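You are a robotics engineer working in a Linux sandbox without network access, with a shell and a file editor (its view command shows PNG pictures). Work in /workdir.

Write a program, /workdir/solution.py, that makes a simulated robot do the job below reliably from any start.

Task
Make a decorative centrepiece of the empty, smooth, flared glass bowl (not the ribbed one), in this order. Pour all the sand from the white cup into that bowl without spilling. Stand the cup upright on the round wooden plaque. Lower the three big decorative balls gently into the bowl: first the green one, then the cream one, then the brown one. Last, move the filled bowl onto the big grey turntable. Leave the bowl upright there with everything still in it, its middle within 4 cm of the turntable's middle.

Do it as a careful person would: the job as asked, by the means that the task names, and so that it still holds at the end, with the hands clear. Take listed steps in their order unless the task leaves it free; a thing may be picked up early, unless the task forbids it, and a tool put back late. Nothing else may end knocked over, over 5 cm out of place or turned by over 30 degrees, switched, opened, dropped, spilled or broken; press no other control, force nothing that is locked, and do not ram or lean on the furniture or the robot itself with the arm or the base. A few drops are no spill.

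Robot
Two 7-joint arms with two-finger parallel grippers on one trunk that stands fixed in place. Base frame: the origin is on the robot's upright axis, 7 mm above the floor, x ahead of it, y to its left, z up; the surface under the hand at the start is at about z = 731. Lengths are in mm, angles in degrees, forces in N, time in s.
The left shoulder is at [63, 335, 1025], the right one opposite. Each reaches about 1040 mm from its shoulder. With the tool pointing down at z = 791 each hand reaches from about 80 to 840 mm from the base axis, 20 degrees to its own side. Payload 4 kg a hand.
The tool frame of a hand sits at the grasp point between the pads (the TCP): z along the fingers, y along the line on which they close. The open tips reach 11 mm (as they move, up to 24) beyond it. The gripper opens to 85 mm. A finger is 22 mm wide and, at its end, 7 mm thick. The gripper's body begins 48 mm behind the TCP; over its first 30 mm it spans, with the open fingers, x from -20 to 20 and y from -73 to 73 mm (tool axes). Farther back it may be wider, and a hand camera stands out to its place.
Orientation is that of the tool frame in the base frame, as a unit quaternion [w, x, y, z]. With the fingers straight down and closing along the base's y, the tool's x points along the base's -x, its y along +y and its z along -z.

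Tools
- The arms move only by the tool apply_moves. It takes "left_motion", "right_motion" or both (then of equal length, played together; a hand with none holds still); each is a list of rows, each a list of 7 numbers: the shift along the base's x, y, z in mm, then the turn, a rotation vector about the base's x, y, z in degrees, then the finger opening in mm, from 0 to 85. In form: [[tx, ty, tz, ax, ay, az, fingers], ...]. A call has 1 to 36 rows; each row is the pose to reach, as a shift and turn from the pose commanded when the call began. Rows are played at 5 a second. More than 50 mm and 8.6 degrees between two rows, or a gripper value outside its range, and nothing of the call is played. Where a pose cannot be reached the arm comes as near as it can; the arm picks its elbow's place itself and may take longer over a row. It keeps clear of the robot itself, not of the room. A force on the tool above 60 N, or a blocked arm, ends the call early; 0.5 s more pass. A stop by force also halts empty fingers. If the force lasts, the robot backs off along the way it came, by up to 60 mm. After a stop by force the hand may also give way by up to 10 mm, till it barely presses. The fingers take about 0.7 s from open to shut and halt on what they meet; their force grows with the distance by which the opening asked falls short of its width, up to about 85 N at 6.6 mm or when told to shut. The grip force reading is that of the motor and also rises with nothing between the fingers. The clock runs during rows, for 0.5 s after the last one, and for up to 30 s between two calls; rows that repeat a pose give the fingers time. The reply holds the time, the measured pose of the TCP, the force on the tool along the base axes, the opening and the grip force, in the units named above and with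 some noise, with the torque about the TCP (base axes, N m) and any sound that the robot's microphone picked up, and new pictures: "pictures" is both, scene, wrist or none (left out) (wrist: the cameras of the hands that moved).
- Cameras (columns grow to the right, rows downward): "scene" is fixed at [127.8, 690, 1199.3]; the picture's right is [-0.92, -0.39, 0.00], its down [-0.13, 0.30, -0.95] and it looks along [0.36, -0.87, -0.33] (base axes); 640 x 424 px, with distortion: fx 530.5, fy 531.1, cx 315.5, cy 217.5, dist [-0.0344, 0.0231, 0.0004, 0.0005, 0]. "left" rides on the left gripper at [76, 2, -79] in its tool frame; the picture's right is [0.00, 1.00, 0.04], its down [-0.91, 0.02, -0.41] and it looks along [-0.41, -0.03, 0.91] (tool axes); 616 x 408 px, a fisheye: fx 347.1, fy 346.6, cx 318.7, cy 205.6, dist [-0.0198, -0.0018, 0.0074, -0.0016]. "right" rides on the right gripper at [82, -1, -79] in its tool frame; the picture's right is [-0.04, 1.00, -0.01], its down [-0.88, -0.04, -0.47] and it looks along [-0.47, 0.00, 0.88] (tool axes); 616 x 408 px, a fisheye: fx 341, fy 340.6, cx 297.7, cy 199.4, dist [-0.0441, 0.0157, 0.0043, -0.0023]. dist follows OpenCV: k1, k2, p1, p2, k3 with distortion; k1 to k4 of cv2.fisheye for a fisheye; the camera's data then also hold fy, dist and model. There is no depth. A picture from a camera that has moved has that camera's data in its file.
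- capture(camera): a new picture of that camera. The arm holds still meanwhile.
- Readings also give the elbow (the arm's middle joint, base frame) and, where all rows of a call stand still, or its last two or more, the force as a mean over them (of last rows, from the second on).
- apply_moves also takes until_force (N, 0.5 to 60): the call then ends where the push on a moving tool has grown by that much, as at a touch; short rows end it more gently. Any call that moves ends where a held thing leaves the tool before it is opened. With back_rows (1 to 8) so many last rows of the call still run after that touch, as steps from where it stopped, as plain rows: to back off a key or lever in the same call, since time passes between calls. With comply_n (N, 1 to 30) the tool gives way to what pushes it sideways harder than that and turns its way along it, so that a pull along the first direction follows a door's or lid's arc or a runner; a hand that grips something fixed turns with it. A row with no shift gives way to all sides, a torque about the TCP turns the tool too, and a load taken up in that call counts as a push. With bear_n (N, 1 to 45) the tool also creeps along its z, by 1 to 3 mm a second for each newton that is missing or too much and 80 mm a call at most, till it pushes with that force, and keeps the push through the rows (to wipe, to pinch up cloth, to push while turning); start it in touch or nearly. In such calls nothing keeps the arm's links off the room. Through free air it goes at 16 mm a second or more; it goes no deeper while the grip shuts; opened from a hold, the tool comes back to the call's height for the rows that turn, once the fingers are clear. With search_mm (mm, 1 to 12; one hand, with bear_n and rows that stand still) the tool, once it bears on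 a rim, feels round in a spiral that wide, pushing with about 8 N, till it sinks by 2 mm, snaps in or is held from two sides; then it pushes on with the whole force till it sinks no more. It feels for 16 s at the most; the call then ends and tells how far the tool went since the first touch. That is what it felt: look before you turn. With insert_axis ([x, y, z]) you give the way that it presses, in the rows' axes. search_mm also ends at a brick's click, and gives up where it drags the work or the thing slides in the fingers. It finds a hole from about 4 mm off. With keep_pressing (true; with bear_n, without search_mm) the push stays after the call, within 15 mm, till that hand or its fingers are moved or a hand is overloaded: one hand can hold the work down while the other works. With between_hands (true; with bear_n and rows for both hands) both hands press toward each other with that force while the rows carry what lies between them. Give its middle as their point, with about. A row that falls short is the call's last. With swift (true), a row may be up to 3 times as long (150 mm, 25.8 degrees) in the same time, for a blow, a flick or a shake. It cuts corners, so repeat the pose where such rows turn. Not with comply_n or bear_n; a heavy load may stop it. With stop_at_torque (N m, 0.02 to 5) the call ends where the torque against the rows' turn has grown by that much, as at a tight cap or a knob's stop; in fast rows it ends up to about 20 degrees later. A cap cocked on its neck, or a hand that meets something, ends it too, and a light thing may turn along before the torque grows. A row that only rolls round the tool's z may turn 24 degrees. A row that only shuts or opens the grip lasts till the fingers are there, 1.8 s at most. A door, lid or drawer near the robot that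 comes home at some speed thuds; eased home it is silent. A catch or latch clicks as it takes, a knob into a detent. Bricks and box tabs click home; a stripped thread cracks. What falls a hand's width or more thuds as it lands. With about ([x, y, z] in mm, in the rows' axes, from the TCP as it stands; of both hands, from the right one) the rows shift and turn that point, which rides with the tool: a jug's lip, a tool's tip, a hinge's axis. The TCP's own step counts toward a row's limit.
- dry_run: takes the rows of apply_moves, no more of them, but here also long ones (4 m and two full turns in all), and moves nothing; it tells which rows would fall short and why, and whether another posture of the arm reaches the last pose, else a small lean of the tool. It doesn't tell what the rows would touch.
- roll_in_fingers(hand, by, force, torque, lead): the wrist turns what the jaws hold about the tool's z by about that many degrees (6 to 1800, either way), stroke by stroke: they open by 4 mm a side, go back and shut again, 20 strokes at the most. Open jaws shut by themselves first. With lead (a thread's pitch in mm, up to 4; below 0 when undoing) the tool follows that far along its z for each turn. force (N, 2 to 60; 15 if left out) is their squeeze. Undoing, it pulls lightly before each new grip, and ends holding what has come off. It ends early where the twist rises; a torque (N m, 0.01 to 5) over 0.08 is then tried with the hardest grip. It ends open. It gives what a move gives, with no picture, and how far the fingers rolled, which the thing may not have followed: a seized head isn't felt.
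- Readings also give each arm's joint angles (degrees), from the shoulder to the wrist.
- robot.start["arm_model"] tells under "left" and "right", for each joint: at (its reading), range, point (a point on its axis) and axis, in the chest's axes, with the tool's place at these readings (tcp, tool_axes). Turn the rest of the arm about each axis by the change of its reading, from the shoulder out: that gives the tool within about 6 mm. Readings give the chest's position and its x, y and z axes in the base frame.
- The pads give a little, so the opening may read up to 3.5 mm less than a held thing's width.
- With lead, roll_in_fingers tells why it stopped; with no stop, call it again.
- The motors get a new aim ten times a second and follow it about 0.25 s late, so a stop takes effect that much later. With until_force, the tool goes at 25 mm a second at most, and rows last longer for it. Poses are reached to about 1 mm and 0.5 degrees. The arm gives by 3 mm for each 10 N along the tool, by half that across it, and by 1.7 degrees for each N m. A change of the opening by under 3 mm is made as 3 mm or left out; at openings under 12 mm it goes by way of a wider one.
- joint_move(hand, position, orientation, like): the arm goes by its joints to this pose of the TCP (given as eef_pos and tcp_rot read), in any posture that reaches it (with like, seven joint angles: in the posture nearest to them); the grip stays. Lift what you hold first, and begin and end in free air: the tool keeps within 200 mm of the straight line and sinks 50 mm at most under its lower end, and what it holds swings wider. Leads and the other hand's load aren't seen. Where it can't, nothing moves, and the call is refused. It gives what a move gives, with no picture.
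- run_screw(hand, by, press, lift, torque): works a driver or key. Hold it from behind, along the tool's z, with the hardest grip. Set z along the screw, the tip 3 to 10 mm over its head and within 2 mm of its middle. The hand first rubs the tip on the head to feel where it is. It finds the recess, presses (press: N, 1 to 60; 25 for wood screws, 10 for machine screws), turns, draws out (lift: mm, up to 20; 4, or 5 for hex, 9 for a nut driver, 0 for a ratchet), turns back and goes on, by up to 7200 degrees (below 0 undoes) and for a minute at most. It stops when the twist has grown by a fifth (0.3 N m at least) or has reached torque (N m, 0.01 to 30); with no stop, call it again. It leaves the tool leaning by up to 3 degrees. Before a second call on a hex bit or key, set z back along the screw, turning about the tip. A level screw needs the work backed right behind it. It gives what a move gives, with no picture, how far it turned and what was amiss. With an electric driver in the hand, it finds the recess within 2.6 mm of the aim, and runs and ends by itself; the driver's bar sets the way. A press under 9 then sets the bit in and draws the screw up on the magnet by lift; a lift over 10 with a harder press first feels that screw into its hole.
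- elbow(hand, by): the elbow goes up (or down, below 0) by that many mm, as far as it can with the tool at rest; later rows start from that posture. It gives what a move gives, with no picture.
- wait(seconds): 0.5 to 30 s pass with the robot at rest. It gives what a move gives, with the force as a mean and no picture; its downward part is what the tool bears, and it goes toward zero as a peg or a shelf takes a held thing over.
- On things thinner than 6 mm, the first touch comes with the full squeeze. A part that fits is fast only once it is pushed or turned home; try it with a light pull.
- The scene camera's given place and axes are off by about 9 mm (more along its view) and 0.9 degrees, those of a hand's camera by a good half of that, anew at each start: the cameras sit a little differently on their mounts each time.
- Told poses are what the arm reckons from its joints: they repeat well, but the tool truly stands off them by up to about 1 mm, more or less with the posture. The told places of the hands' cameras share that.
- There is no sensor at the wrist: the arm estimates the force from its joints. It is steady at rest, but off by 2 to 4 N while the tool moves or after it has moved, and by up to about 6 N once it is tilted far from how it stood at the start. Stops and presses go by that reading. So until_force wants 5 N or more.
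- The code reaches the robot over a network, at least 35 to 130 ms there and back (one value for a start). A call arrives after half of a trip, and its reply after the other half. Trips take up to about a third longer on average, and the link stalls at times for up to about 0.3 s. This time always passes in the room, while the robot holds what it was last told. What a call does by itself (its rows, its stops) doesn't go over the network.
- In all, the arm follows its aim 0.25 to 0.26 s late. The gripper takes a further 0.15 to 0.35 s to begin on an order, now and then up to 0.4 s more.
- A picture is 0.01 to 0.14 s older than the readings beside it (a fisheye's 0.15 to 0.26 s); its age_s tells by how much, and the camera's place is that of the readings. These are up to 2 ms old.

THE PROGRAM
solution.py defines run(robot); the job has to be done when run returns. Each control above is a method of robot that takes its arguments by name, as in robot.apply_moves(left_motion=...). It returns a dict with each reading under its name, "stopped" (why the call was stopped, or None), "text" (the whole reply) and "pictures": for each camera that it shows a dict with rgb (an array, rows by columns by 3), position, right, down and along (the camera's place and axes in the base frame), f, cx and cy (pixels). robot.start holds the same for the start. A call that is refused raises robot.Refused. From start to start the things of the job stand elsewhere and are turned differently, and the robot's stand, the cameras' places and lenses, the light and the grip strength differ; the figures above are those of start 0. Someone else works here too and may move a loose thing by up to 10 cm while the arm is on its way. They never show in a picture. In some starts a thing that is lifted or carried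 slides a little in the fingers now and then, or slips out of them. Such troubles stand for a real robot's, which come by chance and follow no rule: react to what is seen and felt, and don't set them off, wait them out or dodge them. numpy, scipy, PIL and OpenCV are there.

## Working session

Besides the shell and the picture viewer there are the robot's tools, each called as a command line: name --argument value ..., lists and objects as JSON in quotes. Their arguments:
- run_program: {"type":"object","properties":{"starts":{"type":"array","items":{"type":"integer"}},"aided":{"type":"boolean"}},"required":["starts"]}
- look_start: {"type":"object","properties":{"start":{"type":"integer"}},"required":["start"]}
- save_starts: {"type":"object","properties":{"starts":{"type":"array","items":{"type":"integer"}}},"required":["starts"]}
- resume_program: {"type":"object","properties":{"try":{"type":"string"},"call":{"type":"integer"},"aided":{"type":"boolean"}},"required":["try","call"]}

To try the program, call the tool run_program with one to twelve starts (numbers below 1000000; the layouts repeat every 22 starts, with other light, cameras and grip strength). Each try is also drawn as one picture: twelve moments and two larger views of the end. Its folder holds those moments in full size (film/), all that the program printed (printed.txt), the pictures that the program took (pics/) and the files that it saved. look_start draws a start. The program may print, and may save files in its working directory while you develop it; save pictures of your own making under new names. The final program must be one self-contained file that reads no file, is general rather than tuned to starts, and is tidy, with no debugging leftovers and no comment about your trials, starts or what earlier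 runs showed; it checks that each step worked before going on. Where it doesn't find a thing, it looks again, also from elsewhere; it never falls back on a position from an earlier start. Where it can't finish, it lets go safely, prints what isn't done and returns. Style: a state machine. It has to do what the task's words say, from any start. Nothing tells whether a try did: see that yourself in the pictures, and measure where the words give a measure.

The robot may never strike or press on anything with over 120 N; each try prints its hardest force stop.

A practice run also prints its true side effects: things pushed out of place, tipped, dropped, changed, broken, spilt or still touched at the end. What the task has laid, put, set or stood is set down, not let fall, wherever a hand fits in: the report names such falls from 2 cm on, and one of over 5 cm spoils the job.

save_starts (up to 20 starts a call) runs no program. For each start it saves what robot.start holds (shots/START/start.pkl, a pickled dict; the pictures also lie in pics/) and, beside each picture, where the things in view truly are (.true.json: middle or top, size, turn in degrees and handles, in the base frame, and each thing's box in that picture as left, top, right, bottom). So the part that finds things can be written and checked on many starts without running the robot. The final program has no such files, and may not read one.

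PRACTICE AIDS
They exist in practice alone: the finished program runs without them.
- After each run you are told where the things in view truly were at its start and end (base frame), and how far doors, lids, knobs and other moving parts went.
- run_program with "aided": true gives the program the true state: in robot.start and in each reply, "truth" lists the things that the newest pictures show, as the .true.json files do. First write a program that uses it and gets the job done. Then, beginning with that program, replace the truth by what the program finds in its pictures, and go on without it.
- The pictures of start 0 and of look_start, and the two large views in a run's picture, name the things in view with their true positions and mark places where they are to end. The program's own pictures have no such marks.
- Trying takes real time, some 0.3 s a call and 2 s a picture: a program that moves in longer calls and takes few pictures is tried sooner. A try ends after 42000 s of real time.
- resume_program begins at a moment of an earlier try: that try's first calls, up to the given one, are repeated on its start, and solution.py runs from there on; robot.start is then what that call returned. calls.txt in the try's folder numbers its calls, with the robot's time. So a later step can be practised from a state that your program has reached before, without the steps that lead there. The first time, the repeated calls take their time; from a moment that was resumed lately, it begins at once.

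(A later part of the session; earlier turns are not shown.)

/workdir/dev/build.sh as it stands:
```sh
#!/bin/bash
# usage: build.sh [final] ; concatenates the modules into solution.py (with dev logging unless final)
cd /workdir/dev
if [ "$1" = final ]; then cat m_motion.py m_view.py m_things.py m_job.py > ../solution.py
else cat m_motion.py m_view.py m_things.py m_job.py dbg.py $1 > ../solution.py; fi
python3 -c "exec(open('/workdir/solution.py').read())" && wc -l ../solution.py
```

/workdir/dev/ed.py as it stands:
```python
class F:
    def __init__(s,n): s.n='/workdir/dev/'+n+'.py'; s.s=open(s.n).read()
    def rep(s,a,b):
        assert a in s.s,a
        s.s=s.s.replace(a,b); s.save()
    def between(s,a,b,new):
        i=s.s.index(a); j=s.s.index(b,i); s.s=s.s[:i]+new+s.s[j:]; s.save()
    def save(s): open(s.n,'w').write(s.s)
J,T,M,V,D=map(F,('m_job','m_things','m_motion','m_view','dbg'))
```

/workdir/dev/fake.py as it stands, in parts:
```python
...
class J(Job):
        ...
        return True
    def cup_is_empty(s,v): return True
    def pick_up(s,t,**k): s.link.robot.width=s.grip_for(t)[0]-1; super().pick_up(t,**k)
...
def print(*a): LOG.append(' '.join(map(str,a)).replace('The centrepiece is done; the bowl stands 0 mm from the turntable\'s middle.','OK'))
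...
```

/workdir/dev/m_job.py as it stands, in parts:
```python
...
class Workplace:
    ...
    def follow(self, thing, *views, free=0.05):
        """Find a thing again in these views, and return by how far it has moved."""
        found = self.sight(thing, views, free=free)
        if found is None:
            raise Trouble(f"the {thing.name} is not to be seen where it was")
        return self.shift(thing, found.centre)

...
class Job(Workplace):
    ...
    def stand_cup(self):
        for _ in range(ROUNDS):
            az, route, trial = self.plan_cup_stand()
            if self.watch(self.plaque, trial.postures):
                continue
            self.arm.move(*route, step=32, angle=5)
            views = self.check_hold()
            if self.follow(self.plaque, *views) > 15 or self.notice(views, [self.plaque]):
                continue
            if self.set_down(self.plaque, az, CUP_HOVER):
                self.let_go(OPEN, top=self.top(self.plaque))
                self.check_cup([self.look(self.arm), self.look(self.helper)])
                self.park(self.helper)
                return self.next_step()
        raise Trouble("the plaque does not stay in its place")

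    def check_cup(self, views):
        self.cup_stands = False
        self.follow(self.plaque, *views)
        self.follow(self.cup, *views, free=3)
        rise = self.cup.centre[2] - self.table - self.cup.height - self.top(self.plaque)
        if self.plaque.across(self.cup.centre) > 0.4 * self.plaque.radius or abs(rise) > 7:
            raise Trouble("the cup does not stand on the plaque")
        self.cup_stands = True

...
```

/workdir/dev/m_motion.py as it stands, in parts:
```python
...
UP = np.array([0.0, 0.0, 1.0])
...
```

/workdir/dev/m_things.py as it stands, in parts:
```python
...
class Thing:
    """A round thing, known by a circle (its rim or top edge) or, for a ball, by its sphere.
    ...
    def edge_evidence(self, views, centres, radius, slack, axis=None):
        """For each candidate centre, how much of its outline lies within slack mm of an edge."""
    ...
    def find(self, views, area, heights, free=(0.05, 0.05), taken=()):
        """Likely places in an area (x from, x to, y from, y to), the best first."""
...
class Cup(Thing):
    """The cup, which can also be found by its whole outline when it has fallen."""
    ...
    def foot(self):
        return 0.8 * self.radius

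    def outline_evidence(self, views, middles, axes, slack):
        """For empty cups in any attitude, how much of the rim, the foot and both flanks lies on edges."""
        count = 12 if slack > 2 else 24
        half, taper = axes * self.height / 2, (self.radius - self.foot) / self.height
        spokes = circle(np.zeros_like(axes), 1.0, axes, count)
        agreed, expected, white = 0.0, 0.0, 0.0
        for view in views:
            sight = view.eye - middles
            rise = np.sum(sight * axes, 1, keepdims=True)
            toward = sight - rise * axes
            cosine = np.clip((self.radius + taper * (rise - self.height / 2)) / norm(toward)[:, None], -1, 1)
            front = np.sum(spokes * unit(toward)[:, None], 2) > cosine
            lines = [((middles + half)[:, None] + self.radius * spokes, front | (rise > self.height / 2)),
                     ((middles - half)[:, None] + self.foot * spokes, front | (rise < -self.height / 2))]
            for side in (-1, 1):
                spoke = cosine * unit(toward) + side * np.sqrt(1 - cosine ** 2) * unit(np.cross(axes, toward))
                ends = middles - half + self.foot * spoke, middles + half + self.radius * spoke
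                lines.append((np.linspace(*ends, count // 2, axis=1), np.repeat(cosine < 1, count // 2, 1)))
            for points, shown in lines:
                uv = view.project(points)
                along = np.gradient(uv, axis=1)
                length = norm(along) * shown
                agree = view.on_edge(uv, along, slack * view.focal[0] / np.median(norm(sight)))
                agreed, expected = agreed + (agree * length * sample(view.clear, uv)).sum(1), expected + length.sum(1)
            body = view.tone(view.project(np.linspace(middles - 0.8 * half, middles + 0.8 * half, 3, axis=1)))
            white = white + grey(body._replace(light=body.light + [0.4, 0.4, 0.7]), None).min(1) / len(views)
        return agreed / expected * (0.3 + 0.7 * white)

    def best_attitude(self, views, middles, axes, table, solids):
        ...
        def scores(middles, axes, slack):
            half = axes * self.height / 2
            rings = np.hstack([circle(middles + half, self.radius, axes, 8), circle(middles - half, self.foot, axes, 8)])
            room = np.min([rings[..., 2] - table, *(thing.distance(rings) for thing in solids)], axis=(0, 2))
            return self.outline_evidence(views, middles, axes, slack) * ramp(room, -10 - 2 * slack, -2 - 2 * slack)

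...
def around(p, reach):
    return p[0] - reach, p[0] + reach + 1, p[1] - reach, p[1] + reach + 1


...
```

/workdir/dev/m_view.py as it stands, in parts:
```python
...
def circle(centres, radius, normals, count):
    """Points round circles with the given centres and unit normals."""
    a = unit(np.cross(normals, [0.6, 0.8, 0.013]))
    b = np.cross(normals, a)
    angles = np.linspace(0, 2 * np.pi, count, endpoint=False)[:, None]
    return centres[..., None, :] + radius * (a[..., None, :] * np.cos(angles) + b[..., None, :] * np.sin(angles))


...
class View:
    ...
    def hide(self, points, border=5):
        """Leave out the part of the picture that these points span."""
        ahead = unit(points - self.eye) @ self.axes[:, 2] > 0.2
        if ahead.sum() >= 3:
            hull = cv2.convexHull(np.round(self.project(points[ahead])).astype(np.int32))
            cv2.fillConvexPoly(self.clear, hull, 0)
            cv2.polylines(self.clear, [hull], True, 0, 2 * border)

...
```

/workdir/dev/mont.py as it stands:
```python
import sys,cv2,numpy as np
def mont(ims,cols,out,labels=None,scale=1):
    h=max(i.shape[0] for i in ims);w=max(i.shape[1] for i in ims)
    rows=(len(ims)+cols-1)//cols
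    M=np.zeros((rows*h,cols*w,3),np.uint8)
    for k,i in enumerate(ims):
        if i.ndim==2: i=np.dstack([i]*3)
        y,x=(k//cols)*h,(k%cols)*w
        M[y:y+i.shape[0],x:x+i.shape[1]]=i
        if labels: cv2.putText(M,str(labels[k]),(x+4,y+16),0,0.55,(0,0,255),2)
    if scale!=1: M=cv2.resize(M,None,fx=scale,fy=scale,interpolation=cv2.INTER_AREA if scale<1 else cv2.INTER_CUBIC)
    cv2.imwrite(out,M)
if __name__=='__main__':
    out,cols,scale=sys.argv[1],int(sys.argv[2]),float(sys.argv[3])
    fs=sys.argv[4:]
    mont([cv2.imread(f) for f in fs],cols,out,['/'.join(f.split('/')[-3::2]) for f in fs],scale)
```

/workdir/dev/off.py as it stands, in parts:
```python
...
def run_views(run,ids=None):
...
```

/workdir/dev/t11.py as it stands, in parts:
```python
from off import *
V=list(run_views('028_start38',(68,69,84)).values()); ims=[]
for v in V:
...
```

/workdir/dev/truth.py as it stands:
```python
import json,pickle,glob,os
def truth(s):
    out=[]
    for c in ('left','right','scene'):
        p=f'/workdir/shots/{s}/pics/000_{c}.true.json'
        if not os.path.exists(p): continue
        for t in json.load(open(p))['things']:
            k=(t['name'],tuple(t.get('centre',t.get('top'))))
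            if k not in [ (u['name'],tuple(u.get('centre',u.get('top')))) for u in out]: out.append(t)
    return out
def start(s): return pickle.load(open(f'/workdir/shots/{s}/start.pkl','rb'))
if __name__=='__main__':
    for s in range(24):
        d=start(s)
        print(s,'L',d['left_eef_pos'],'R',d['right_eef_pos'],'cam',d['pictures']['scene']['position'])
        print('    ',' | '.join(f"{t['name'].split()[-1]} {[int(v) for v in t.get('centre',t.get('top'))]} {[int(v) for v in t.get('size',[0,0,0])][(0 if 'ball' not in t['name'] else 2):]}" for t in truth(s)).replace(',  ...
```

View /workdir/v/a.png

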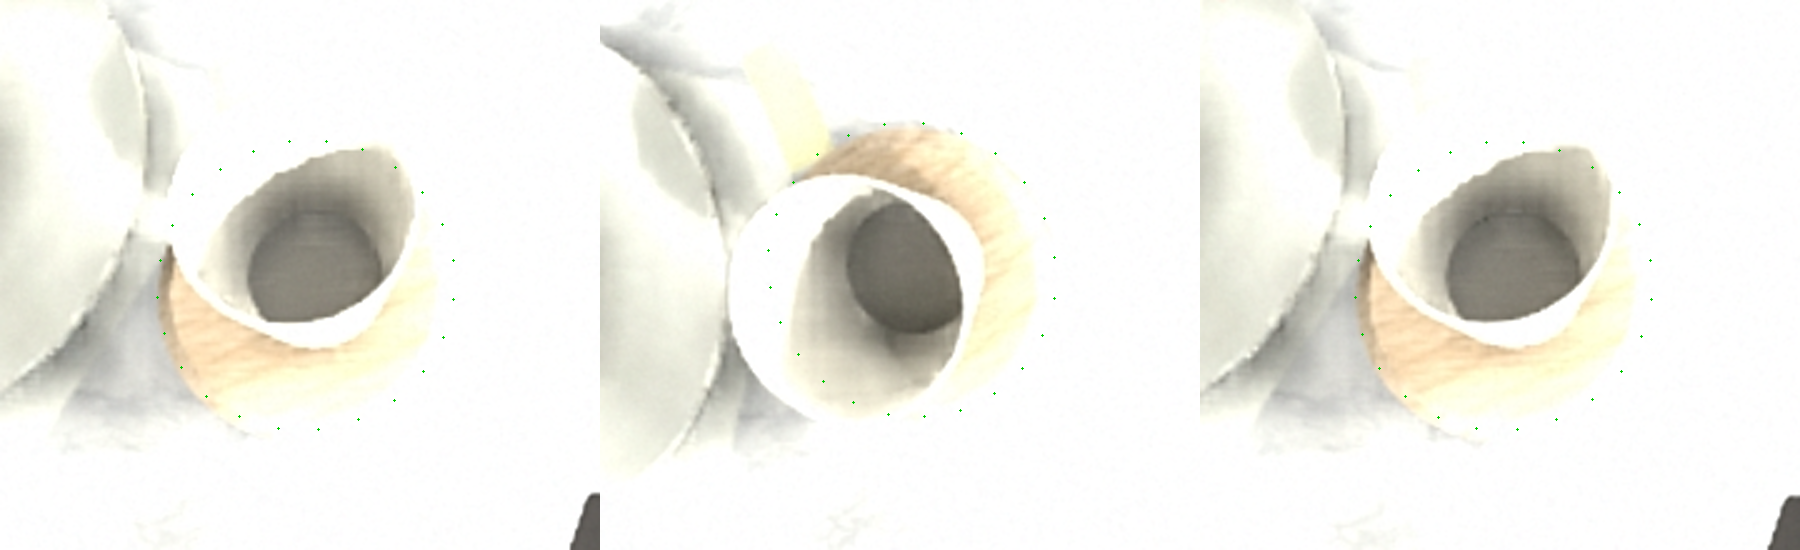

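```bash
cd /workdir/dev && python3 - <<'E'
from ed import *
J.rep("""        self.follow(self.plaque, *views)
        self.follow(self.cup, *views, free=3)
""","""        self.follow(self.cup, *views, free=3)
        for view in views:
            view.hide(self.cup.ends(self.cup.centre - self.cup.height / 2 * UP, UP, 16), border=2)
        self.follow(self.plaque, *views)
""")
T.rep("""            half = axes * self.height / 2
            rings = np.hstack([circle(middles + half, self.radius, axes, 8), circle(middles - half, self.foot, axes, 8)])
""","""            rings = self.ends(middles, axes, 8)
""")
T.rep('''    def outline_evidence(self''','''    def ends(self, middles, axes, count):
        """Points round the rim and the foot."""
        half = axes * self.height / 2
        rings = circle(middles + half, self.radius, axes, count), circle(middles - half, self.foot, axes, count)
        return np.concatenate(rings, axis=-2)

    def outline_evidence(self''')
E
cat > t12.py <<'E'
from off import *
for ids in ((68,69),(84,85),(25,26)):
    V=list(run_views('028_start38',ids).values())
    c=Cup('c',35.1,83,sand_or_grey); c.centre=np.array([507,-326,841.]); p=Thing('p',57.8,6.5,wood); p.centre=np.array([509,-321,753.5])
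    f=c.find(V,around(c.centre,130),[841],(3,.05)); print([f'{x.score:.2f}' for x in f],f[0].centre)
    for v in V: v.hide(c.ends(f[0].centre-41.5*UP,UP,16),border=2)
    f=p.find(V,around(p.centre,130),[753.5]); print([f'{x.score:.2f}' for x in f],f[0].centre,p.edge_evidence(V,f[0].centre[None],57.8,.8)*100)
E
python3 t12.py; grep "find" /workdir/runs/028_start38/log.txt | awk '{n=$4" "$5; for(i=6;i<=NF;i++) if($i ~ /@0$/){split($i,a,"@"); s[n]=s[n]" "a[1]; break}} END{for(k in s) print k":"s[k]}' | cut -c1-260
```

```text
['0.55', '0.29'] [ 506.4 -325.   844. ]
['0.33', '0.16'] [ 516.9 -320.2  753.5] [35.2]
['0.51', '0.27'] [ 506.  -323.9  843.3]
['0.29', '0.14', '0.12'] [ 516.3 -319.9  753.5] [30.2]
['0.79'] [ 506.5 -326.7  839.2]
['0.53', '0.42', '0.36', '0.27'] [ 507.3 -325.8  753.5] [54.4]
wooden plaque: 0.50 0.33 0.60 0.59 0.34 0.20 0.24 0.16 0.41 0.18 0.36 0.61 0.63 0.54 0.35 0.44
turntable v: 0.46 0.31 0.46 0.27 0.34 0.42 0.32 0.28 0.40 0.40 0.45
brown ball: 0.86 0.84 0.84 0.86 0.85 0.82 0.82 0.79 0.82
white cup: 0.73 0.73 0.31 0.53 0.79 0.72 0.76 0.58 0.73 0.67
green ball: 0.84 0.79 0.79 0.81 0.76 0.69 0.67 0.71 0.50 0.57 0.63
flared bowl: 0.55 0.44 0.50 0.63 0.45 0.55 0.62 0.10 0.49 0.61 0.64 0.59 0.46 0.50 0.57 0.61 0.68 0.62 0.54 0.47 0.59 0.47 0.63 0.48 0.50 0.80
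ribbed bowl: 0.51
cream ball: 0.36 0.35 0.53 0.44 0.68 0.58 0.35 0.26 0.13 0.31 0.27 0.43
```

save_starts --starts '[100,101,102,103,104,105,106,107,108,109,110,111,112,113,114,115,116,117,118,119]'

```text
shots/100: start.pkl, pics/000_scene.true.json, pics/000_right.true.json, pics/000_left.true.json
shots/101: start.pkl, pics/000_scene.true.json, pics/000_right.true.json, pics/000_left.true.json
shots/102: start.pkl, pics/000_scene.true.json, pics/000_right.true.json, pics/000_left.true.json
shots/103: start.pkl, pics/000_scene.true.json, pics/000_right.true.json, pics/000_left.true.json
shots/104: start.pkl, pics/000_scene.true.json, pics/000_right.true.json, pics/000_left.true.json
shots/105: start.pkl, pics/000_scene.true.json, pics/000_right.true.json, pics/000_left.true.json
shots/106: start.pkl, pics/000_scene.true.json, pics/000_right.true.json, pics/000_left.true.json
shots/107: start.pkl, pics/000_scene.true.json, pics/000_right.true.json, pics/000_left.true.json
shots/108: start.pkl, pics/000_scene.true.json, pics/000_right.true.json, pics/000_left.true.json
shots/109: start.pkl, pics/000_scene.true.json, pics/000_right.true.json, pics/000_left.true.json
shots/110: start.pkl, pics/000_scene.true.json, pics/000_right.true.json, pics/000_left.true.json
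shots/111: start.pkl, pics/000_scene.true.json, pics/000_right.true.json, pics/000_left.true.json
shots/112: start.pkl, pics/000_scene.true.json, pics/000_right.true.json, pics/000_left.true.json
shots/113: start.pkl, pics/000_scene.true.json, pics/000_right.true.json, pics/000_left.true.json
shots/114: start.pkl, pics/000_scene.true.json, pics/000_right.true.json, pics/000_left.true.json
shots/115: start.pkl, pics/000_scene.true.json, pics/000_right.true.json, pics/000_left.true.json
shots/116: start.pkl, pics/000_scene.true.json, pics/000_right.true.json, pics/000_left.true.json
shots/117: start.pkl, pics/000_scene.true.json, pics/000_right.true.json, pics/000_left.true.json
shots/118: start.pkl, pics/000_scene.true.json, pics/000_right.true.json, pics/000_left.true.json
shots/119: start.pkl, pics/000_scene.true.json, pics/000_right.true.json, pics/000_left.true.json
```

```bash
cd /workdir/dev && grep -c "cup.ends" m_job.py && cat > expo.py <<'E'
import glob,cv2,numpy as np
R=[]
for d in sorted(glob.glob('/workdir/shots/*'),key=lambda d:int(d.split('/')[-1])):
    row=[int(d.split('/')[-1])]
    for h in ('left','right'):
        im=cv2.imread(f'{d}/pics/000_{h}.png').astype(np.float32)[:200,120:500]; g=im.mean(2)
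        w=np.median(im[g>=np.median(g)],axis=0)
        m=cv2.GaussianBlur(g,(0,0),2); dark=(m<200)&(m>60)
        row+=[(im.min(2)>250).mean(),w.mean(),np.log(w[2]/w[1]),np.log(w[1]/w[0]),np.median(np.abs(g-cv2.medianBlur(g,5))[dark])]
    R.append(row)
R=np.array(R)
for k,n in enumerate(['sat','white','red','yellow','noise']):
    for o,h in ((1,'L'),(6,'R')):
        i=np.argsort(R[:,o+k]); f=lambda ii:' '.join(f'{R[j,0]:.0f}:{R[j,o+k]:.2f}' for j in ii)
        print(h,n,'low',f(i[:3]),'| med',f'{np.median(R[:,o+k]):.2f}','| high',f(i[-6:]))
E
python3 expo.py
```

```text
1
L sat low 0:0.00 1:0.00 3:0.00 | med 0.00 | high 111:0.34 30:0.40 8:0.42 113:0.43 38:0.45 118:0.58
R sat low 3:0.00 2:0.00 4:0.00 | med 0.00 | high 34:0.32 16:0.41 105:0.46 0:0.53 38:0.62 109:0.71
L white low 107:100.67 33:195.00 108:198.33 | med 230.00 | high 17:254.67 30:254.67 8:255.00 38:255.00 113:255.00 118:255.00
R white low 26:185.33 11:195.00 9:197.00 | med 230.67 | high 34:254.33 16:254.67 0:255.00 38:255.00 105:255.00 109:255.00
L red low 108:-0.10 105:-0.08 107:-0.08 | med 0.00 | high 103:0.05 18:0.06 116:0.06 0:0.08 26:0.09 112:0.09
R red low 12:-0.09 25:-0.07 35:-0.06 | med 0.00 | high 3:0.06 9:0.07 102:0.08 4:0.08 37:0.09 116:0.16
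L yellow low 3:-0.13 33:-0.11 114:-0.09 | med -0.01 | high 2:0.05 27:0.05 102:0.06 1:0.08 31:0.08 15:0.12
R yellow low 13:-0.10 18:-0.09 108:-0.09 | med -0.00 | high 33:0.04 15:0.05 32:0.07 27:0.09 24:0.09 9:0.15
L noise low 107:0.33 35:0.67 114:0.67 | med 1.33 | high 4:2.00 13:2.00 24:2.00 38:2.00 34:2.00 108:2.00
R noise low 102:0.67 5:1.00 10:1.00 | med 1.33 | high 115:1.67 32:1.67 7:2.00 35:2.00 103:2.00 107:2.33
```

```bash
cd /workdir/dev && python3 - <<'E'
import cv2
from mont import mont
L=[(107,'left'),(118,'left'),(109,'right'),(116,'right')]
mont([cv2.imread(f'/workdir/shots/{s}/pics/000_{h}.png') for s,h in L],4,'/workdir/v/a.png',[f'{s}{h}' for s,h in L],0.65)
E
./build.sh && timeout 300 python3 fake.py 0 '[0]' 0
```

```text
1966 ../solution.pyTraceback (most recent call last):
  File "/workdir/dev/fake.py", line 75, in <module>
    LOG.clear(); t=time.time(); j=J(n,jit,n+100*seed); j.run()
                                                       ~~~~~^^
  File "/workdir/dev/m_job.py", line 452, in run
    state = getattr(self, state.name.lower())()
  File "/workdir/dev/m_job.py", line 710, in stand_cup
    self.check_cup([self.look(self.arm), self.look(self.helper)])
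    ~~~~~~~~~~~~~~^^^^^^^^^^^^^^^^^^^^^^^^^^^^^^^^^^^^^^^^^^^^^^^
  File "/workdir/dev/m_job.py", line 719, in check_cup
    view.hide(self.cup.ends(self.cup.centre - self.cup.height / 2 * UP, UP, 16), border=2)
    ^^^^^^^^^
AttributeError: 'NoneType' object has no attribute 'hide'
```

View /workdir/v/a.png

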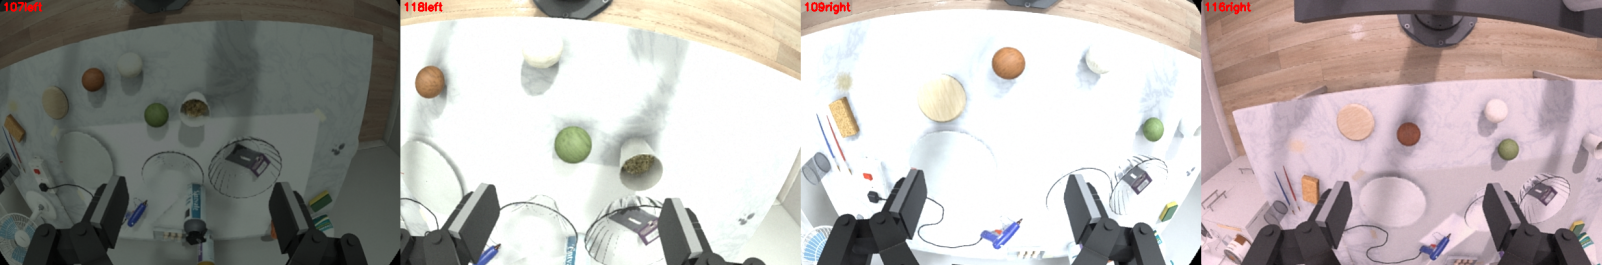

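```bash
cd /workdir/dev && sed -i 's/^    def cup_is_empty(s,v): return True/&\n    def check_cup(s,v): s.cup_stands=True/' fake.py && timeout 300 python3 fake.py 0 '[0]' 0
```

```text
0 gc:14/61 p:14/24 sco:17/23 ggb:51/45 lgb:51/31 gcb:46/53 lcb:44/29 gbb:42/35 lbb:33/41 Wflar446 gb:21/61 cb:21/23 cb:21/48 OK | mm 14 calls 104 looks 68 3s
```

run_program --starts '[107,118,113,109,105,116,108,111]' --aided true

```text
start 107: the program ran to its end; ended at 471 s after 242 calls; force stops 0; side effects: none; picture: runs/030_start107/film.png
truly, at the start (base frame, mm): sand cup middle [502.0, 228.0, 761.0], turned -7.0 degrees; flared bowl middle [689.0, 175.0, 766.0], turned -83.0 degrees; round wooden plaque middle [514.0, -214.0, 727.0], turned -75.0 degrees; decorative ball middle [533.0, 130.0, 753.0], turned 35.0 degrees; decorative ball middle [402.0, 66.0, 753.0], turned -112.0 degrees; decorative ball middle [437.0, -41.0, 753.0], turned 78.0 degrees; turntable top [713.0, -136.0, 747.0], turned -83.0 degrees; turntable plate middle [713.0, -136.0, 742.0], turned to -0.0 degrees (shut 0.0, open 360.0)
truly, at the end (base frame, mm): sand cup middle [517.0, -214.0, 773.0], turned 4.0 degrees; flared bowl middle [716.0, -138.0, 791.0], turned -105.0 degrees; round wooden plaque middle [514.0, -214.0, 727.0], turned -75.0 degrees; decorative ball middle [709.0, -155.0, 793.0], turned 31.0 degrees; decorative ball middle [733.0, -107.0, 827.0], turned -23.0 degrees; decorative ball middle [750.0, -167.0, 840.0], turned 95.0 degrees; turntable top [713.0, -136.0, 747.0], turned -83.0 degrees
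truly, parts that move: turntable plate turns from 0 (shut) to 360 (open) degrees: -0 at the start, -0 to 1.2 on the way, 0.2 at the end; black can trigger turns from 0 (shut) to 17 (open) degrees: -0 at the start, -0 to -0 on the way, -0 at the end; outlet switch turns from -14 (shut) to 14 (open) degrees: 14 at the start, 14 to 14 on the way, 14 at the end; loaded glue stick slides from 0 (shut) to 94 (open) mm: 28.2 at the start, 28.2 to 28.2 on the way, 28.2 at the end; glue gun trigger turns from 0 (shut) to 18 (open) degrees: -0 at the start, -0 to -0 on the way, -0 at the end; wire stand turns from 0 (shut) to 60 (open) degrees: 0 at the start, 0 to 0 on the way, 0 at the end
The centrepiece is done; the bowl stands 4 mm from the turntable's middle.

start 118: the program ran to its end; ended at 347 s after 172 calls; force stops 0; side effects: none; picture: runs/030_start118/film.png
truly, at the start (base frame, mm): sand cup middle [567.0, 251.0, 840.0], turned -110.0 degrees; flared bowl middle [742.0, 49.0, 845.0], turned -94.0 degrees; round wooden plaque middle [377.0, -431.0, 802.0], turned -166.0 degrees; decorative ball middle [546.0, 125.0, 831.0], turned 41.0 degrees; decorative ball middle [368.0, 64.0, 831.0], turned 86.0 degrees; decorative ball middle [427.0, -198.0, 831.0], turned 56.0 degrees; turntable top [707.0, -300.0, 824.0], turned -94.0 degrees; black can trigger middle [837.0, 159.0, 1007.0], turned to -0.0 degrees (shut 0.0, open 17.0); turntable plate middle [707.0, -300.0, 819.0], turned to 0.0 degrees (shut 0.0, open 360.0)
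truly, at the end (base frame, mm): sand cup middle [589.0, -617.0, 872.0], turned -103.0 degrees; flared bowl middle [742.0, 49.0, 845.0], turned -94.0 degrees; round wooden plaque middle [377.0, -431.0, 802.0], turned -166.0 degrees; decorative ball middle [546.0, 125.0, 831.0], turned 41.0 degrees; decorative ball middle [368.0, 64.0, 831.0], turned 86.0 degrees; decorative ball middle [427.0, -198.0, 831.0], turned 56.0 degrees; turntable top [707.0, -300.0, 824.0], turned -94.0 degrees
truly, parts that move: black can trigger turns from 0 (shut) to 17 (open) degrees: -0 at the start, -0 to -0 on the way, -0 at the end; turntable plate turns from 0 (shut) to 360 (open) degrees: 0 at the start, 0 to 0 on the way, 0 at the end; outlet switch turns from -14 (shut) to 14 (open) degrees: 14 at the start, 14 to 14 on the way, 14 at the end; loaded glue stick slides from 0 (shut) to 106 (open) mm: 31.7 at the start, 31.7 to 31.7 on the way, 31.7 at the end; wire stand turns from 0 (shut) to 60 (open) degrees: 0.3 at the start, 0.3 to 0.3 on the way, 0.3 at the end; glue gun trigger turns from 0 (shut) to 18 (open) degrees: -0 at the start, -0 to -0 on the way, -0 at the end; desk fan vanes turns from 0 (shut) to 180 (open) degrees: 0 at the start, 0 to 0 on the way, 0 at the end; desk fan speed dial turns from 0 (shut) to 120 (open) degrees: 0 at the start, 0 to 0 on the way, 0 at the end
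STAND_CUP: stopped in row 5 (left hand): the held thing left the tool; the commanded pose is now the measured one
STAND_CUP: the right hand fell short of its pose
RECOVER: the right hand fell short of its pose
RECOVER: the right hand fell short of its pose
RECOVER: the right hand fell short of its pose
While letting go: the right hand fell short of its pose
Not done: stand the cup on the plaque; lower the green ball into the bowl; lower the cream ball into the bowl; lower the brown ball into the bowl; move the bowl onto the turntable

start 113: the program ran to its end; ended at 474 s after 256 calls; force stops 0; side effects: none; picture: runs/030_start113/film.png
truly, at the start (base frame, mm): sand cup middle [289.0, 545.0, 852.0], turned -24.0 degrees; flared bowl middle [724.0, 153.0, 857.0], turned -84.0 degrees; round wooden plaque middle [429.0, -296.0, 814.0], turned -10.0 degrees; decorative ball middle [539.0, 233.0, 843.0], turned 111.0 degrees; decorative ball middle [416.0, 81.0, 843.0], turned -75.0 degrees; decorative ball middle [557.0, -142.0, 843.0], turned 161.0 degrees; turntable top [749.0, -197.0, 836.0], turned -84.0 degrees
truly, at the end (base frame, mm): sand cup middle [431.0, -298.0, 865.0], turned -46.0 degrees; flared bowl middle [747.0, -197.0, 885.0], turned -107.0 degrees; round wooden plaque middle [429.0, -296.0, 814.0], turned -10.0 degrees; decorative ball middle [741.0, -217.0, 890.0], turned 80.0 degrees; decorative ball middle [758.0, -158.0, 927.0], turned -136.0 degrees; decorative ball middle [792.0, -219.0, 940.0], turned 166.0 degrees; turntable top [749.0, -197.0, 836.0], turned -84.0 degrees
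truly, parts that move: turntable plate turns from 0 (shut) to 360 (open) degrees: 0 at the start, -2 to 0 on the way, -0.5 at the end; black can trigger turns from 0 (shut) to 17 (open) degrees: -0 at the start, -0 to -0 on the way, -0 at the end; loaded glue stick slides from 0 (shut) to 106 (open) mm: 31.7 at the start, 31.7 to 31.7 on the way, 31.7 at the end; wire stand turns from 0 (shut) to 60 (open) degrees: 0.3 at the start, 0.3 to 0.3 on the way, 0.3 at the end; glue gun trigger turns from 0 (shut) to 18 (open) degrees: -0 at the start, -0 to -0 on the way, -0 at the end; outlet switch turns from -14 (shut) to 14 (open) degrees: 14 at the start, 14 to 14 on the way, 14 at the end; gold can trigger turns from 0 (shut) to 17 (open) degrees: -0 at the start, -0 to -0 on the way, -0 at the end
The centrepiece is done; the bowl stands 1 mm from the turntable's middle.

start 109: the program ran to its end; ended at 466 s after 245 calls; force stops 0; side effects: none; picture: runs/030_start109/film.png
truly, at the start (base frame, mm): sand cup middle [532.0, 427.0, 752.0], turned 179.0 degrees; flared bowl middle [698.0, 53.0, 757.0], turned -92.0 degrees; round wooden plaque middle [501.0, -271.0, 718.0], turned 20.0 degrees; decorative ball middle [544.0, 260.0, 744.0], turned 45.0 degrees; decorative ball middle [391.0, 58.0, 744.0], turned -23.0 degrees; decorative ball middle [417.0, -130.0, 744.0], turned -49.0 degrees; turntable top [679.0, -256.0, 738.0], turned -92.0 degrees; black can trigger middle [821.0, 172.0, 900.0], turned to -0.0 degrees (shut 0.0, open 17.0); ribbed bowl middle [702.0, 251.0, 754.0], turned -92.0 degrees; bag of wooden balls middle [709.0, 270.0, 728.0], its own corners [[647.0, 233.0, 726.0], [705.0, 198.0, 722.0], [767.0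, 297.0, 752.0], [708.0, 332.0, 755.0]], 86% lying open; black spray paint can middle [805.0, 147.0, 819.0], turned -122.0 degrees; turntable plate middle [679.0, -256.0, 733.0], turned to 0.0 degrees (shut 0.0, open 360.0); painting turntable middle [679.0, -256.0, 720.0], turned -92.0 degrees
truly, at the end (base frame, mm): sand cup middle [502.0, -271.0, 764.0], turned 175.0 degrees; flared bowl middle [678.0, -256.0, 781.0], turned -113.0 degrees; round wooden plaque middle [501.0, -271.0, 718.0], turned 20.0 degrees; decorative ball middle [671.0, -271.0, 782.0], turned 17.0 degrees; decorative ball middle [685.0, -221.0, 818.0], turned -95.0 degrees; decorative ball middle [716.0, -276.0, 827.0], turned -26.0 degrees; turntable top [679.0, -256.0, 738.0], turned -96.0 degrees
truly, parts that move: black can trigger turns from 0 (shut) to 17 (open) degrees: -0 at the start, -0 to -0 on the way, -0 at the end; turntable plate turns from 0 (shut) to 360 (open) degrees: 0 at the start, -4.8 to 0 on the way, -4.8 at the end; outlet switch turns from -14 (shut) to 14 (open) degrees: 14 at the start, 14 to 14 on the way, 14 at the end; loaded glue stick slides from 0 (shut) to 93 (open) mm: 28 at the start, 28 to 28 on the way, 28 at the end; wire stand turns from 0 (shut) to 60 (open) degrees: 0 at the start, 0 to 0 on the way, 0 at the end; glue gun trigger turns from 0 (shut) to 18 (open) degrees: -0 at the start, -0 to -0 on the way, -0 at the end
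The centrepiece is done; the bowl stands 1 mm from the turntable's middle.

start 105: the program ran to its end; ended at 481 s after 247 calls; force stops 0; side effects: none; picture: runs/030_start105/film.png
truly, at the start (base frame, mm): sand cup middle [473.0, 370.0, 748.0], turned -156.0 degrees; flared bowl middle [729.0, 4.0, 752.0], turned -95.0 degrees; round wooden plaque middle [519.0, -323.0, 714.0], turned -147.0 degrees; decorative ball middle [570.0, 25.0, 740.0], turned -22.0 degrees; decorative ball middle [443.0, -29.0, 740.0], turned -95.0 degrees; decorative ball middle [468.0, -152.0, 740.0], turned 94.0 degrees; turntable top [694.0, -302.0, 733.0], turned -95.0 degrees
truly, at the end (base frame, mm): sand cup middle [515.0, -323.0, 759.0], turned -157.0 degrees; flared bowl middle [696.0, -307.0, 777.0], turned -117.0 degrees; round wooden plaque middle [519.0, -323.0, 714.0], turned -147.0 degrees; decorative ball middle [687.0, -322.0, 779.0], turned -24.0 degrees; decorative ball middle [710.0, -275.0, 813.0], turned -163.0 degrees; decorative ball middle [730.0, -334.0, 824.0], turned 112.0 degrees; turntable top [694.0, -302.0, 733.0], turned -100.0 degrees
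truly, parts that move: black can trigger turns from 0 (shut) to 17 (open) degrees: -0 at the start, -0 to -0 on the way, -0 at the end; turntable plate turns from 0 (shut) to 360 (open) degrees: 0 at the start, -5.4 to 0 on the way, -5.4 at the end; loaded glue stick slides from 0 (shut) to 93 (open) mm: 27.8 at the start, 27.8 to 27.8 on the way, 27.8 at the end; glue gun trigger turns from 0 (shut) to 18 (open) degrees: -0 at the start, -0 to -0 on the way, -0 at the end; wire stand turns from 0 (shut) to 60 (open) degrees: 0 at the start, 0 to 0 on the way, 0 at the end; outlet switch turns from -14 (shut) to 14 (open) degrees: 14 at the start, 14 to 14 on the way, 14 at the end
The centrepiece is done; the bowl stands 5 mm from the turntable's middle.

start 116: the program ran to its end; ended at 520 s after 255 calls; force stops 0; side effects: none; picture: runs/030_start116/film.png
truly, at the start (base frame, mm): sand cup middle [518.0, 501.0, 769.0], turned 25.0 degrees; flared bowl middle [734.0, 116.0, 774.0], turned -85.0 degrees; round wooden plaque middle [467.0, -302.0, 734.0], turned -56.0 degrees; decorative ball middle [536.0, 150.0, 761.0], turned -135.0 degrees; decorative ball middle [419.0, 91.0, 761.0], turned -24.0 degrees; decorative ball middle [490.0, -146.0, 761.0], turned 174.0 degrees; turntable top [752.0, -203.0, 754.0], turned -85.0 degrees
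truly, at the end (base frame, mm): sand cup middle [469.0, -302.0, 781.0], turned -3.0 degrees; flared bowl middle [755.0, -201.0, 799.0], turned -108.0 degrees; round wooden plaque middle [467.0, -302.0, 734.0], turned -56.0 degrees; decorative ball middle [749.0, -218.0, 801.0], turned -133.0 degrees; decorative ball middle [766.0, -166.0, 837.0], turned -90.0 degrees; decorative ball middle [794.0, -224.0, 848.0], turned -176.0 degrees; turntable top [752.0, -203.0, 754.0], turned -84.0 degrees
truly, parts that move: turntable plate turns from 0 (shut) to 360 (open) degrees: -0 at the start, -0.2 to 0.3 on the way, 0.3 at the end; outlet switch turns from -14 (shut) to 14 (open) degrees: 14 at the start, 14 to 14 on the way, 14 at the end; black can trigger turns from 0 (shut) to 17 (open) degrees: -0 at the start, -0 to -0 on the way, -0 at the end; loaded glue stick slides from 0 (shut) to 96 (open) mm: 28.9 at the start, 28.9 to 28.9 on the way, 28.9 at the end; wire stand turns from 0 (shut) to 60 (open) degrees: -0 at the start, -0 to -0 on the way, -0 at the end; glue gun trigger turns from 0 (shut) to 18 (open) degrees: -0 at the start, -0 to -0 on the way, -0 at the end
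The centrepiece is done; the bowl stands 4 mm from the turntable's middle.

start 108: the program ran to its end; ended at 464 s after 243 calls; force stops 0; side effects: none; picture: runs/030_start108/film.png
truly, at the start (base frame, mm): sand cup middle [495.0, 259.0, 772.0], turned -111.0 degrees; flared bowl middle [700.0, -7.0, 776.0], turned 172.0 degrees; round wooden plaque middle [366.0, -404.0, 736.0], turned 110.0 degrees; decorative ball middle [533.0, 104.0, 763.0], turned -85.0 degrees; decorative ball middle [431.0, 83.0, 763.0], turned 95.0 degrees; decorative ball middle [458.0, -197.0, 763.0], turned -120.0 degrees; turntable top [681.0, -269.0, 757.0], turned -94.0 degrees
truly, at the end (base frame, mm): sand cup middle [368.0, -405.0, 783.0], turned -110.0 degrees; flared bowl middle [681.0, -267.0, 802.0], turned 121.0 degrees; round wooden plaque middle [366.0, -404.0, 736.0], turned 110.0 degrees; decorative ball middle [694.0, -279.0, 804.0], turned -120.0 degrees; decorative ball middle [652.0, -243.0, 839.0], turned -159.0 degrees; decorative ball middle [717.0, -240.0, 851.0], turned 158.0 degrees; turntable top [681.0, -269.0, 756.0], turned -97.0 degrees
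truly, parts that move: black can trigger turns from 0 (shut) to 17 (open) degrees: -0 at the start, -0 to -0 on the way, -0 at the end; turntable plate turns from 0 (shut) to 360 (open) degrees: -0 at the start, -2.9 to -0 on the way, -2.8 at the end; loaded glue stick slides from 0 (shut) to 97 (open) mm: 29 at the start, 29 to 29 on the way, 29 at the end; glue gun trigger turns from 0 (shut) to 18 (open) degrees: -0 at the start, -0 to -0 on the way, -0 at the end; wire stand turns from 0 (shut) to 60 (open) degrees: 0 at the start, 0 to 0 on the way, 0 at the end; outlet switch turns from -14 (shut) to 14 (open) degrees: 14 at the start, 14 to 14 on the way, 14 at the end
The centrepiece is done; the bowl stands 3 mm from the turntable's middle.

start 111: the program ran to its end; ended at 442 s after 242 calls; force stops 0; side effects: none; picture: runs/030_start111/film.png
truly, at the start (base frame, mm): sand cup middle [521.0, 453.0, 832.0], turned -45.0 degrees; flared bowl middle [798.0, 64.0, 836.0], turned -93.0 degrees; round wooden plaque middle [502.0, -293.0, 794.0], turned -35.0 degrees; decorative ball middle [552.0, 124.0, 823.0], turned -155.0 degrees; decorative ball middle [483.0, -4.0, 823.0], turned -79.0 degrees; decorative ball middle [505.0, -136.0, 823.0], turned -93.0 degrees; turntable top [768.0, -276.0, 815.0], turned -93.0 degrees
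truly, at the end (base frame, mm): sand cup middle [504.0, -296.0, 844.0], turned -64.0 degrees; flared bowl middle [768.0, -277.0, 863.0], turned -117.0 degrees; round wooden plaque middle [502.0, -293.0, 794.0], turned -35.0 degrees; decorative ball middle [758.0, -294.0, 865.0], turned -168.0 degrees; decorative ball middle [785.0, -242.0, 904.0], turned -142.0 degrees; decorative ball middle [805.0, -308.0, 916.0], turned -92.0 degrees; turntable top [768.0, -276.0, 815.0], turned -96.0 degrees
truly, parts that move: turntable plate turns from 0 (shut) to 360 (open) degrees: 0 at the start, -3 to 0 on the way, -3 at the end; outlet switch turns from -14 (shut) to 14 (open) degrees: 14 at the start, 14 to 14 on the way, 14 at the end; black can trigger turns from 0 (shut) to 17 (open) degrees: -0 at the start, -0 to -0 on the way, -0 at the end; loaded glue stick slides from 0 (shut) to 103 (open) mm: 30.8 at the start, 30.8 to 30.8 on the way, 30.8 at the end; wire stand turns from 0 (shut) to 60 (open) degrees: -0 at the start, -0 to -0 on the way, 0 at the end; glue gun trigger turns from 0 (shut) to 18 (open) degrees: -0 at the start, -0 to -0 on the way, -0 at the end; gold can trigger turns from 0 (shut) to 17 (open) degrees: -0 at the start, -0 to -0 on the way, -0 at the end
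The centrepiece is done; the bowl stands 2 mm from the turntable's middle.
```

```bash
cd /workdir; ls; ls dev; wc -l dev/m_*.py; cat runs/030_start118/printed.txt | tail -30; tail -60 runs/030_start118/log.txt | cut -c1-220
```

```text
bak
dev
pics
runs
shots
solution.py
start0
v
build.sh
cam0.py
dbg.py
drop.py
e1.py
e2.py
e3.py
e4.py
ed.py
expo.py
fake.py
fake2.py
hook.py
kin0.py
lg.sh
m_job.py
m_motion.py
m_things.py
m_view.py
mkhook.py
mont.py
off.py
rp.py
st1.py
t1.py
t10.py
t11.py
t12.py
t2.py
t3.py
t4.py
t5.py
t6.py
t7.py
t8.py
t9.py
truth.py
vw.py
 1022 dev/m_job.py
  300 dev/m_motion.py
  388 dev/m_things.py
  170 dev/m_view.py
 1880 total
STAND_CUP: stopped in row 5 (left hand): the held thing left the tool; the commanded pose is now the measured one
STAND_CUP: the right hand fell short of its pose
RECOVER: the right hand fell short of its pose
RECOVER: the right hand fell short of its pose
RECOVER: the right hand fell short of its pose
While letting go: the right hand fell short of its pose
Not done: stand the cup on the plaque; lower the green ball into the bowl; lower the cream ball into the bowl; lower the brown ball into the bowl; move the bowl onto the turntable
[77 174s] PRINT STAND_CUP: stopped in row 5 (left hand): the held thing left the tool; the commanded pose is now the measured one
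[77 174s] STATE recover
[78 176s] TRUE slid white cup wait [ 8.2  1.6 66.1] tilt 92 op 70.9 0.1
[91 200s]    find wooden plaque v [23, 24, 25] 0.52@0 0.36@8 0.28@11 [ 376.3 -430.5  803.4] r 63.0 err [-0.7  0.5  1.4]
[91 200s]   sight wooden plaque 0.52 moved 0.9 err [-0.7  0.5  1.4]
[91 200s]    dropped v [23, 24, 25] 0.75 [ 422.2 -521.8  836. ] [ 36.3 -43.9  -1.9] tilt 92 [([422.0, -520.0, 836.0], 92)]
[97 216s]    find wooden plaque v [26, 27] 0.41@0 0.32@308 0.27@296 0.21@44 [ 600.  -636.8  803.5] r 62.9 err [ 223.  -205.8    1.5]
[97 216s] STATE grip_cup
[99 223s]   plan grip the cup margin 25 clear 43 qend [-33.  32.  -0.  80.  -5.  83. -16.] 0.0s
[102 227s]    find white cup v [28] 0.73@0 0.33@92 0.30@15 [ 449.9 -554.5  834.5] r 38.6 err [ 27.9 -34.5 -56.5] truetilt 92
[102 227s]   sight white cup 0.73 moved 2.9 err [ 28.2 -34.3 -56.5] truetilt 92
[105 230s]    find white cup v [29] 0.74@0 0.24@86 [ 450.8 -554.1  834.6] r 38.6 err [ 28.8 -34.1 -56.4] truetilt 92
[105 230s]   sight white cup 0.73 moved 1.4 err [ 29.4 -33.5 -56.4] truetilt 92
[108 235s]    find white cup v [30] 0.60@0 0.48@10 0.43@4 0.39@31 [ 451.1 -554.2  834.7] r 38.6 err [ 29.1 -34.2 -56.3] truetilt 92
[108 235s]   sight white cup 0.59 moved 0.8 err [ 29.  -34.3 -56.3] truetilt 92
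[111 241s]   closed white cup 74.7 71.22834304193259 74.4 21.0 q [-33.5  38.8  -0.9  88.4  -5.6  69.1 -14.8]
[116 245s]   held white cup v [31, 32] 0.68 d [-0.2 -0.1 -1.9] tilt 91.6 err [ 29.1 -35.3 -55.2] truetilt 92 op 74.4 20.9
[116 245s]   sand v 31 0.000
[118 255s] STATE stand_cup
[118 255s]   plan stand the cup on the plaque margin 13 clear 28 qend [-29.  53.   1. 131.   0. -79.  -0.] 0.0s
[121 261s]    find wooden plaque v [33] 0.34@0 0.29@16 0.28@15 0.28@18 [ 578.3 -634.4  803.5] r 62.9 err [ 201.3 -203.4    1.5]
[121 261s]   sight wooden plaque 0.34 moved 21.8 err [ 201.3 -203.4    1.5]
[121 261s]   plan stand the cup on the plaque margin 12 clear 28 qend [-16.  53.   1. 131. -29. -78.  -2.] 0.0s
[124 264s]    find wooden plaque v [34] 0.48@0 0.42@16 0.36@16 0.31@14 [ 574.8 -637.3  803.5] r 62.9 err [ 197.8 -206.3    1.5]
[124 264s]   sight wooden plaque 0.46 moved 0.7 err [ 201.  -202.8    1.5]
[129 269s]   held white cup v [35, 36] 0.71 d [-0.5 -1.1 -1.1] tilt 1.5 err [ 0.2  1.7 -1.8] truetilt 1 op 74.4 20.9
[129 269s]    find wooden plaque v [35, 36] 0.36@0 0.25@18 0.25@16 0.20@17 [ 575.7 -636.6  803.5] r 62.9 err [ 198.7 -205.6    1.5]
[129 269s]   sight wooden plaque 0.36 moved 3.7 err [ 198.7 -205.6    1.5]
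[134 274s]   held white cup v [37, 38] 0.76 d [ 0.1 -0.1 -1.9] tilt 1.2 err [-0.3  1.2 -0.4] truetilt 1 op 74.4 20.6
[134 274s]    find wooden plaque v [37, 38] 0.28@0 0.28@13 0.20@30 0.16@27 [ 591.3 -620.1  803.5] r 62.9 err [ 214.3 -189.1    1.5]
[134 274s]   sight wooden plaque 0.28 moved 22.7 err [ 214.3 -189.1    1.5]
[134 274s]   plan stand the cup on the plaque margin 10 clear 28 qend [-28.  54.   1. 134.   0. -82.  -0.] 0.0s
[137 277s]    find wooden plaque v [39] 0.35@0 0.21@22 0.20@16 0.19@13 [ 590.3 -629.8  803.5] r 62.9 err [ 213.3 -198.8    1.5]
[137 277s]   sight wooden plaque 0.35 moved 9.8 err [ 213.3 -198.8    1.5]
[137 277s]   plan stand the cup on the plaque margin 11 clear 28 qend [-29.  53.   1. 133.   0. -82.  -1.] 0.0s
[140 285s]    find wooden plaque v [40] 0.35@0 0.32@19 0.26@12 0.11@28 [ 585.8 -628.2  803.5] r 62.9 err [ 208.8 -197.2    1.5]
[140 285s]   sight wooden plaque 0.37 moved 3.6 err [ 210.2 -197.1    1.5]
[145 290s]   held white cup v [41, 42] 0.75 d [-0.5 -1.3 -1.4] tilt 1.3 err [-1.   1.2 -0.8] truetilt 1 op 74.4 20.5
[145 290s]    find wooden plaque v [41, 42] 0.39@0 0.36@17 0.36@11 0.29@20 [ 585.6 -631.   803.5] r 62.9 err [ 208.6 -200.     1.5]
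[145 290s]   sight wooden plaque 0.39 moved 3.4 err [ 208.6 -200.     1.5]
[147 293s] TRUE slid white cup wait [ 3.5 -0.9 -0.6] tilt 0 op 73.6 16.1
[150 295s]   held white cup v [43, 44] 0.76 d [ 1.8 -0.6 -0.8] tilt 2.0 err [-0.8  0.4 -1.5] op 73.6 16.2
[150 295s]    find wooden plaque v [43, 44] 0.29@0 0.26@12 0.25@16 0.14@23 [ 591.1 -631.4  803.5] r 62.9 err [ 214.1 -200.4    1.5]
[150 295s]   sight wooden plaque 0.27 moved 1.3 err [ 208.3 -198.8    1.5]
[152 298s]   ! apply_moves ['touch'] [ 579.1 -625.4  891.1] [-3.8  0.4  2.6] 73.6
[153 299s]   ! apply_moves ['touch'] [ 578.6 -626.   891.4] [-4.3  0.6  1.5] 73.6
[154 301s]   ! apply_moves ['touch'] [ 578.7 -625.8  891.4] [-3.4  0.6  1.2] 73.6
[154 301s]   lowered [ 0.4 -0.4 14. ] F [-3.4  0.6  1.2] q [-29.2  51.8   1.6 134.2   1.4 -80.8  -1.1] rel bowl [-155.2 -679.4  118.2]
[157 310s] TRUE moved sand cup apply_moves [ 589. -617.  872.] by 12 tcp [ 522. -595.  917.]
[157 310s] PRINT STAND_CUP: the right hand fell short of its pose
[157 310s] STATE recover
[160 315s] PRINT RECOVER: the right hand fell short of its pose
[160 315s] STATE recover
[163 319s] PRINT RECOVER: the right hand fell short of its pose
[163 319s] STATE recover
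[166 324s] PRINT RECOVER: the right hand fell short of its pose
[166 324s] STATE give_up
[169 328s] PRINT While letting go: the right hand fell short of its pose
[172 347s] PRINT Not done: stand the cup on the plaque; lower the green ball into the bowl; lower the cream ball into the bowl; lower the brown ball into the bowl; move the bowl onto the turntable
[172 347s] real 556 cpu 34 MB 432
```

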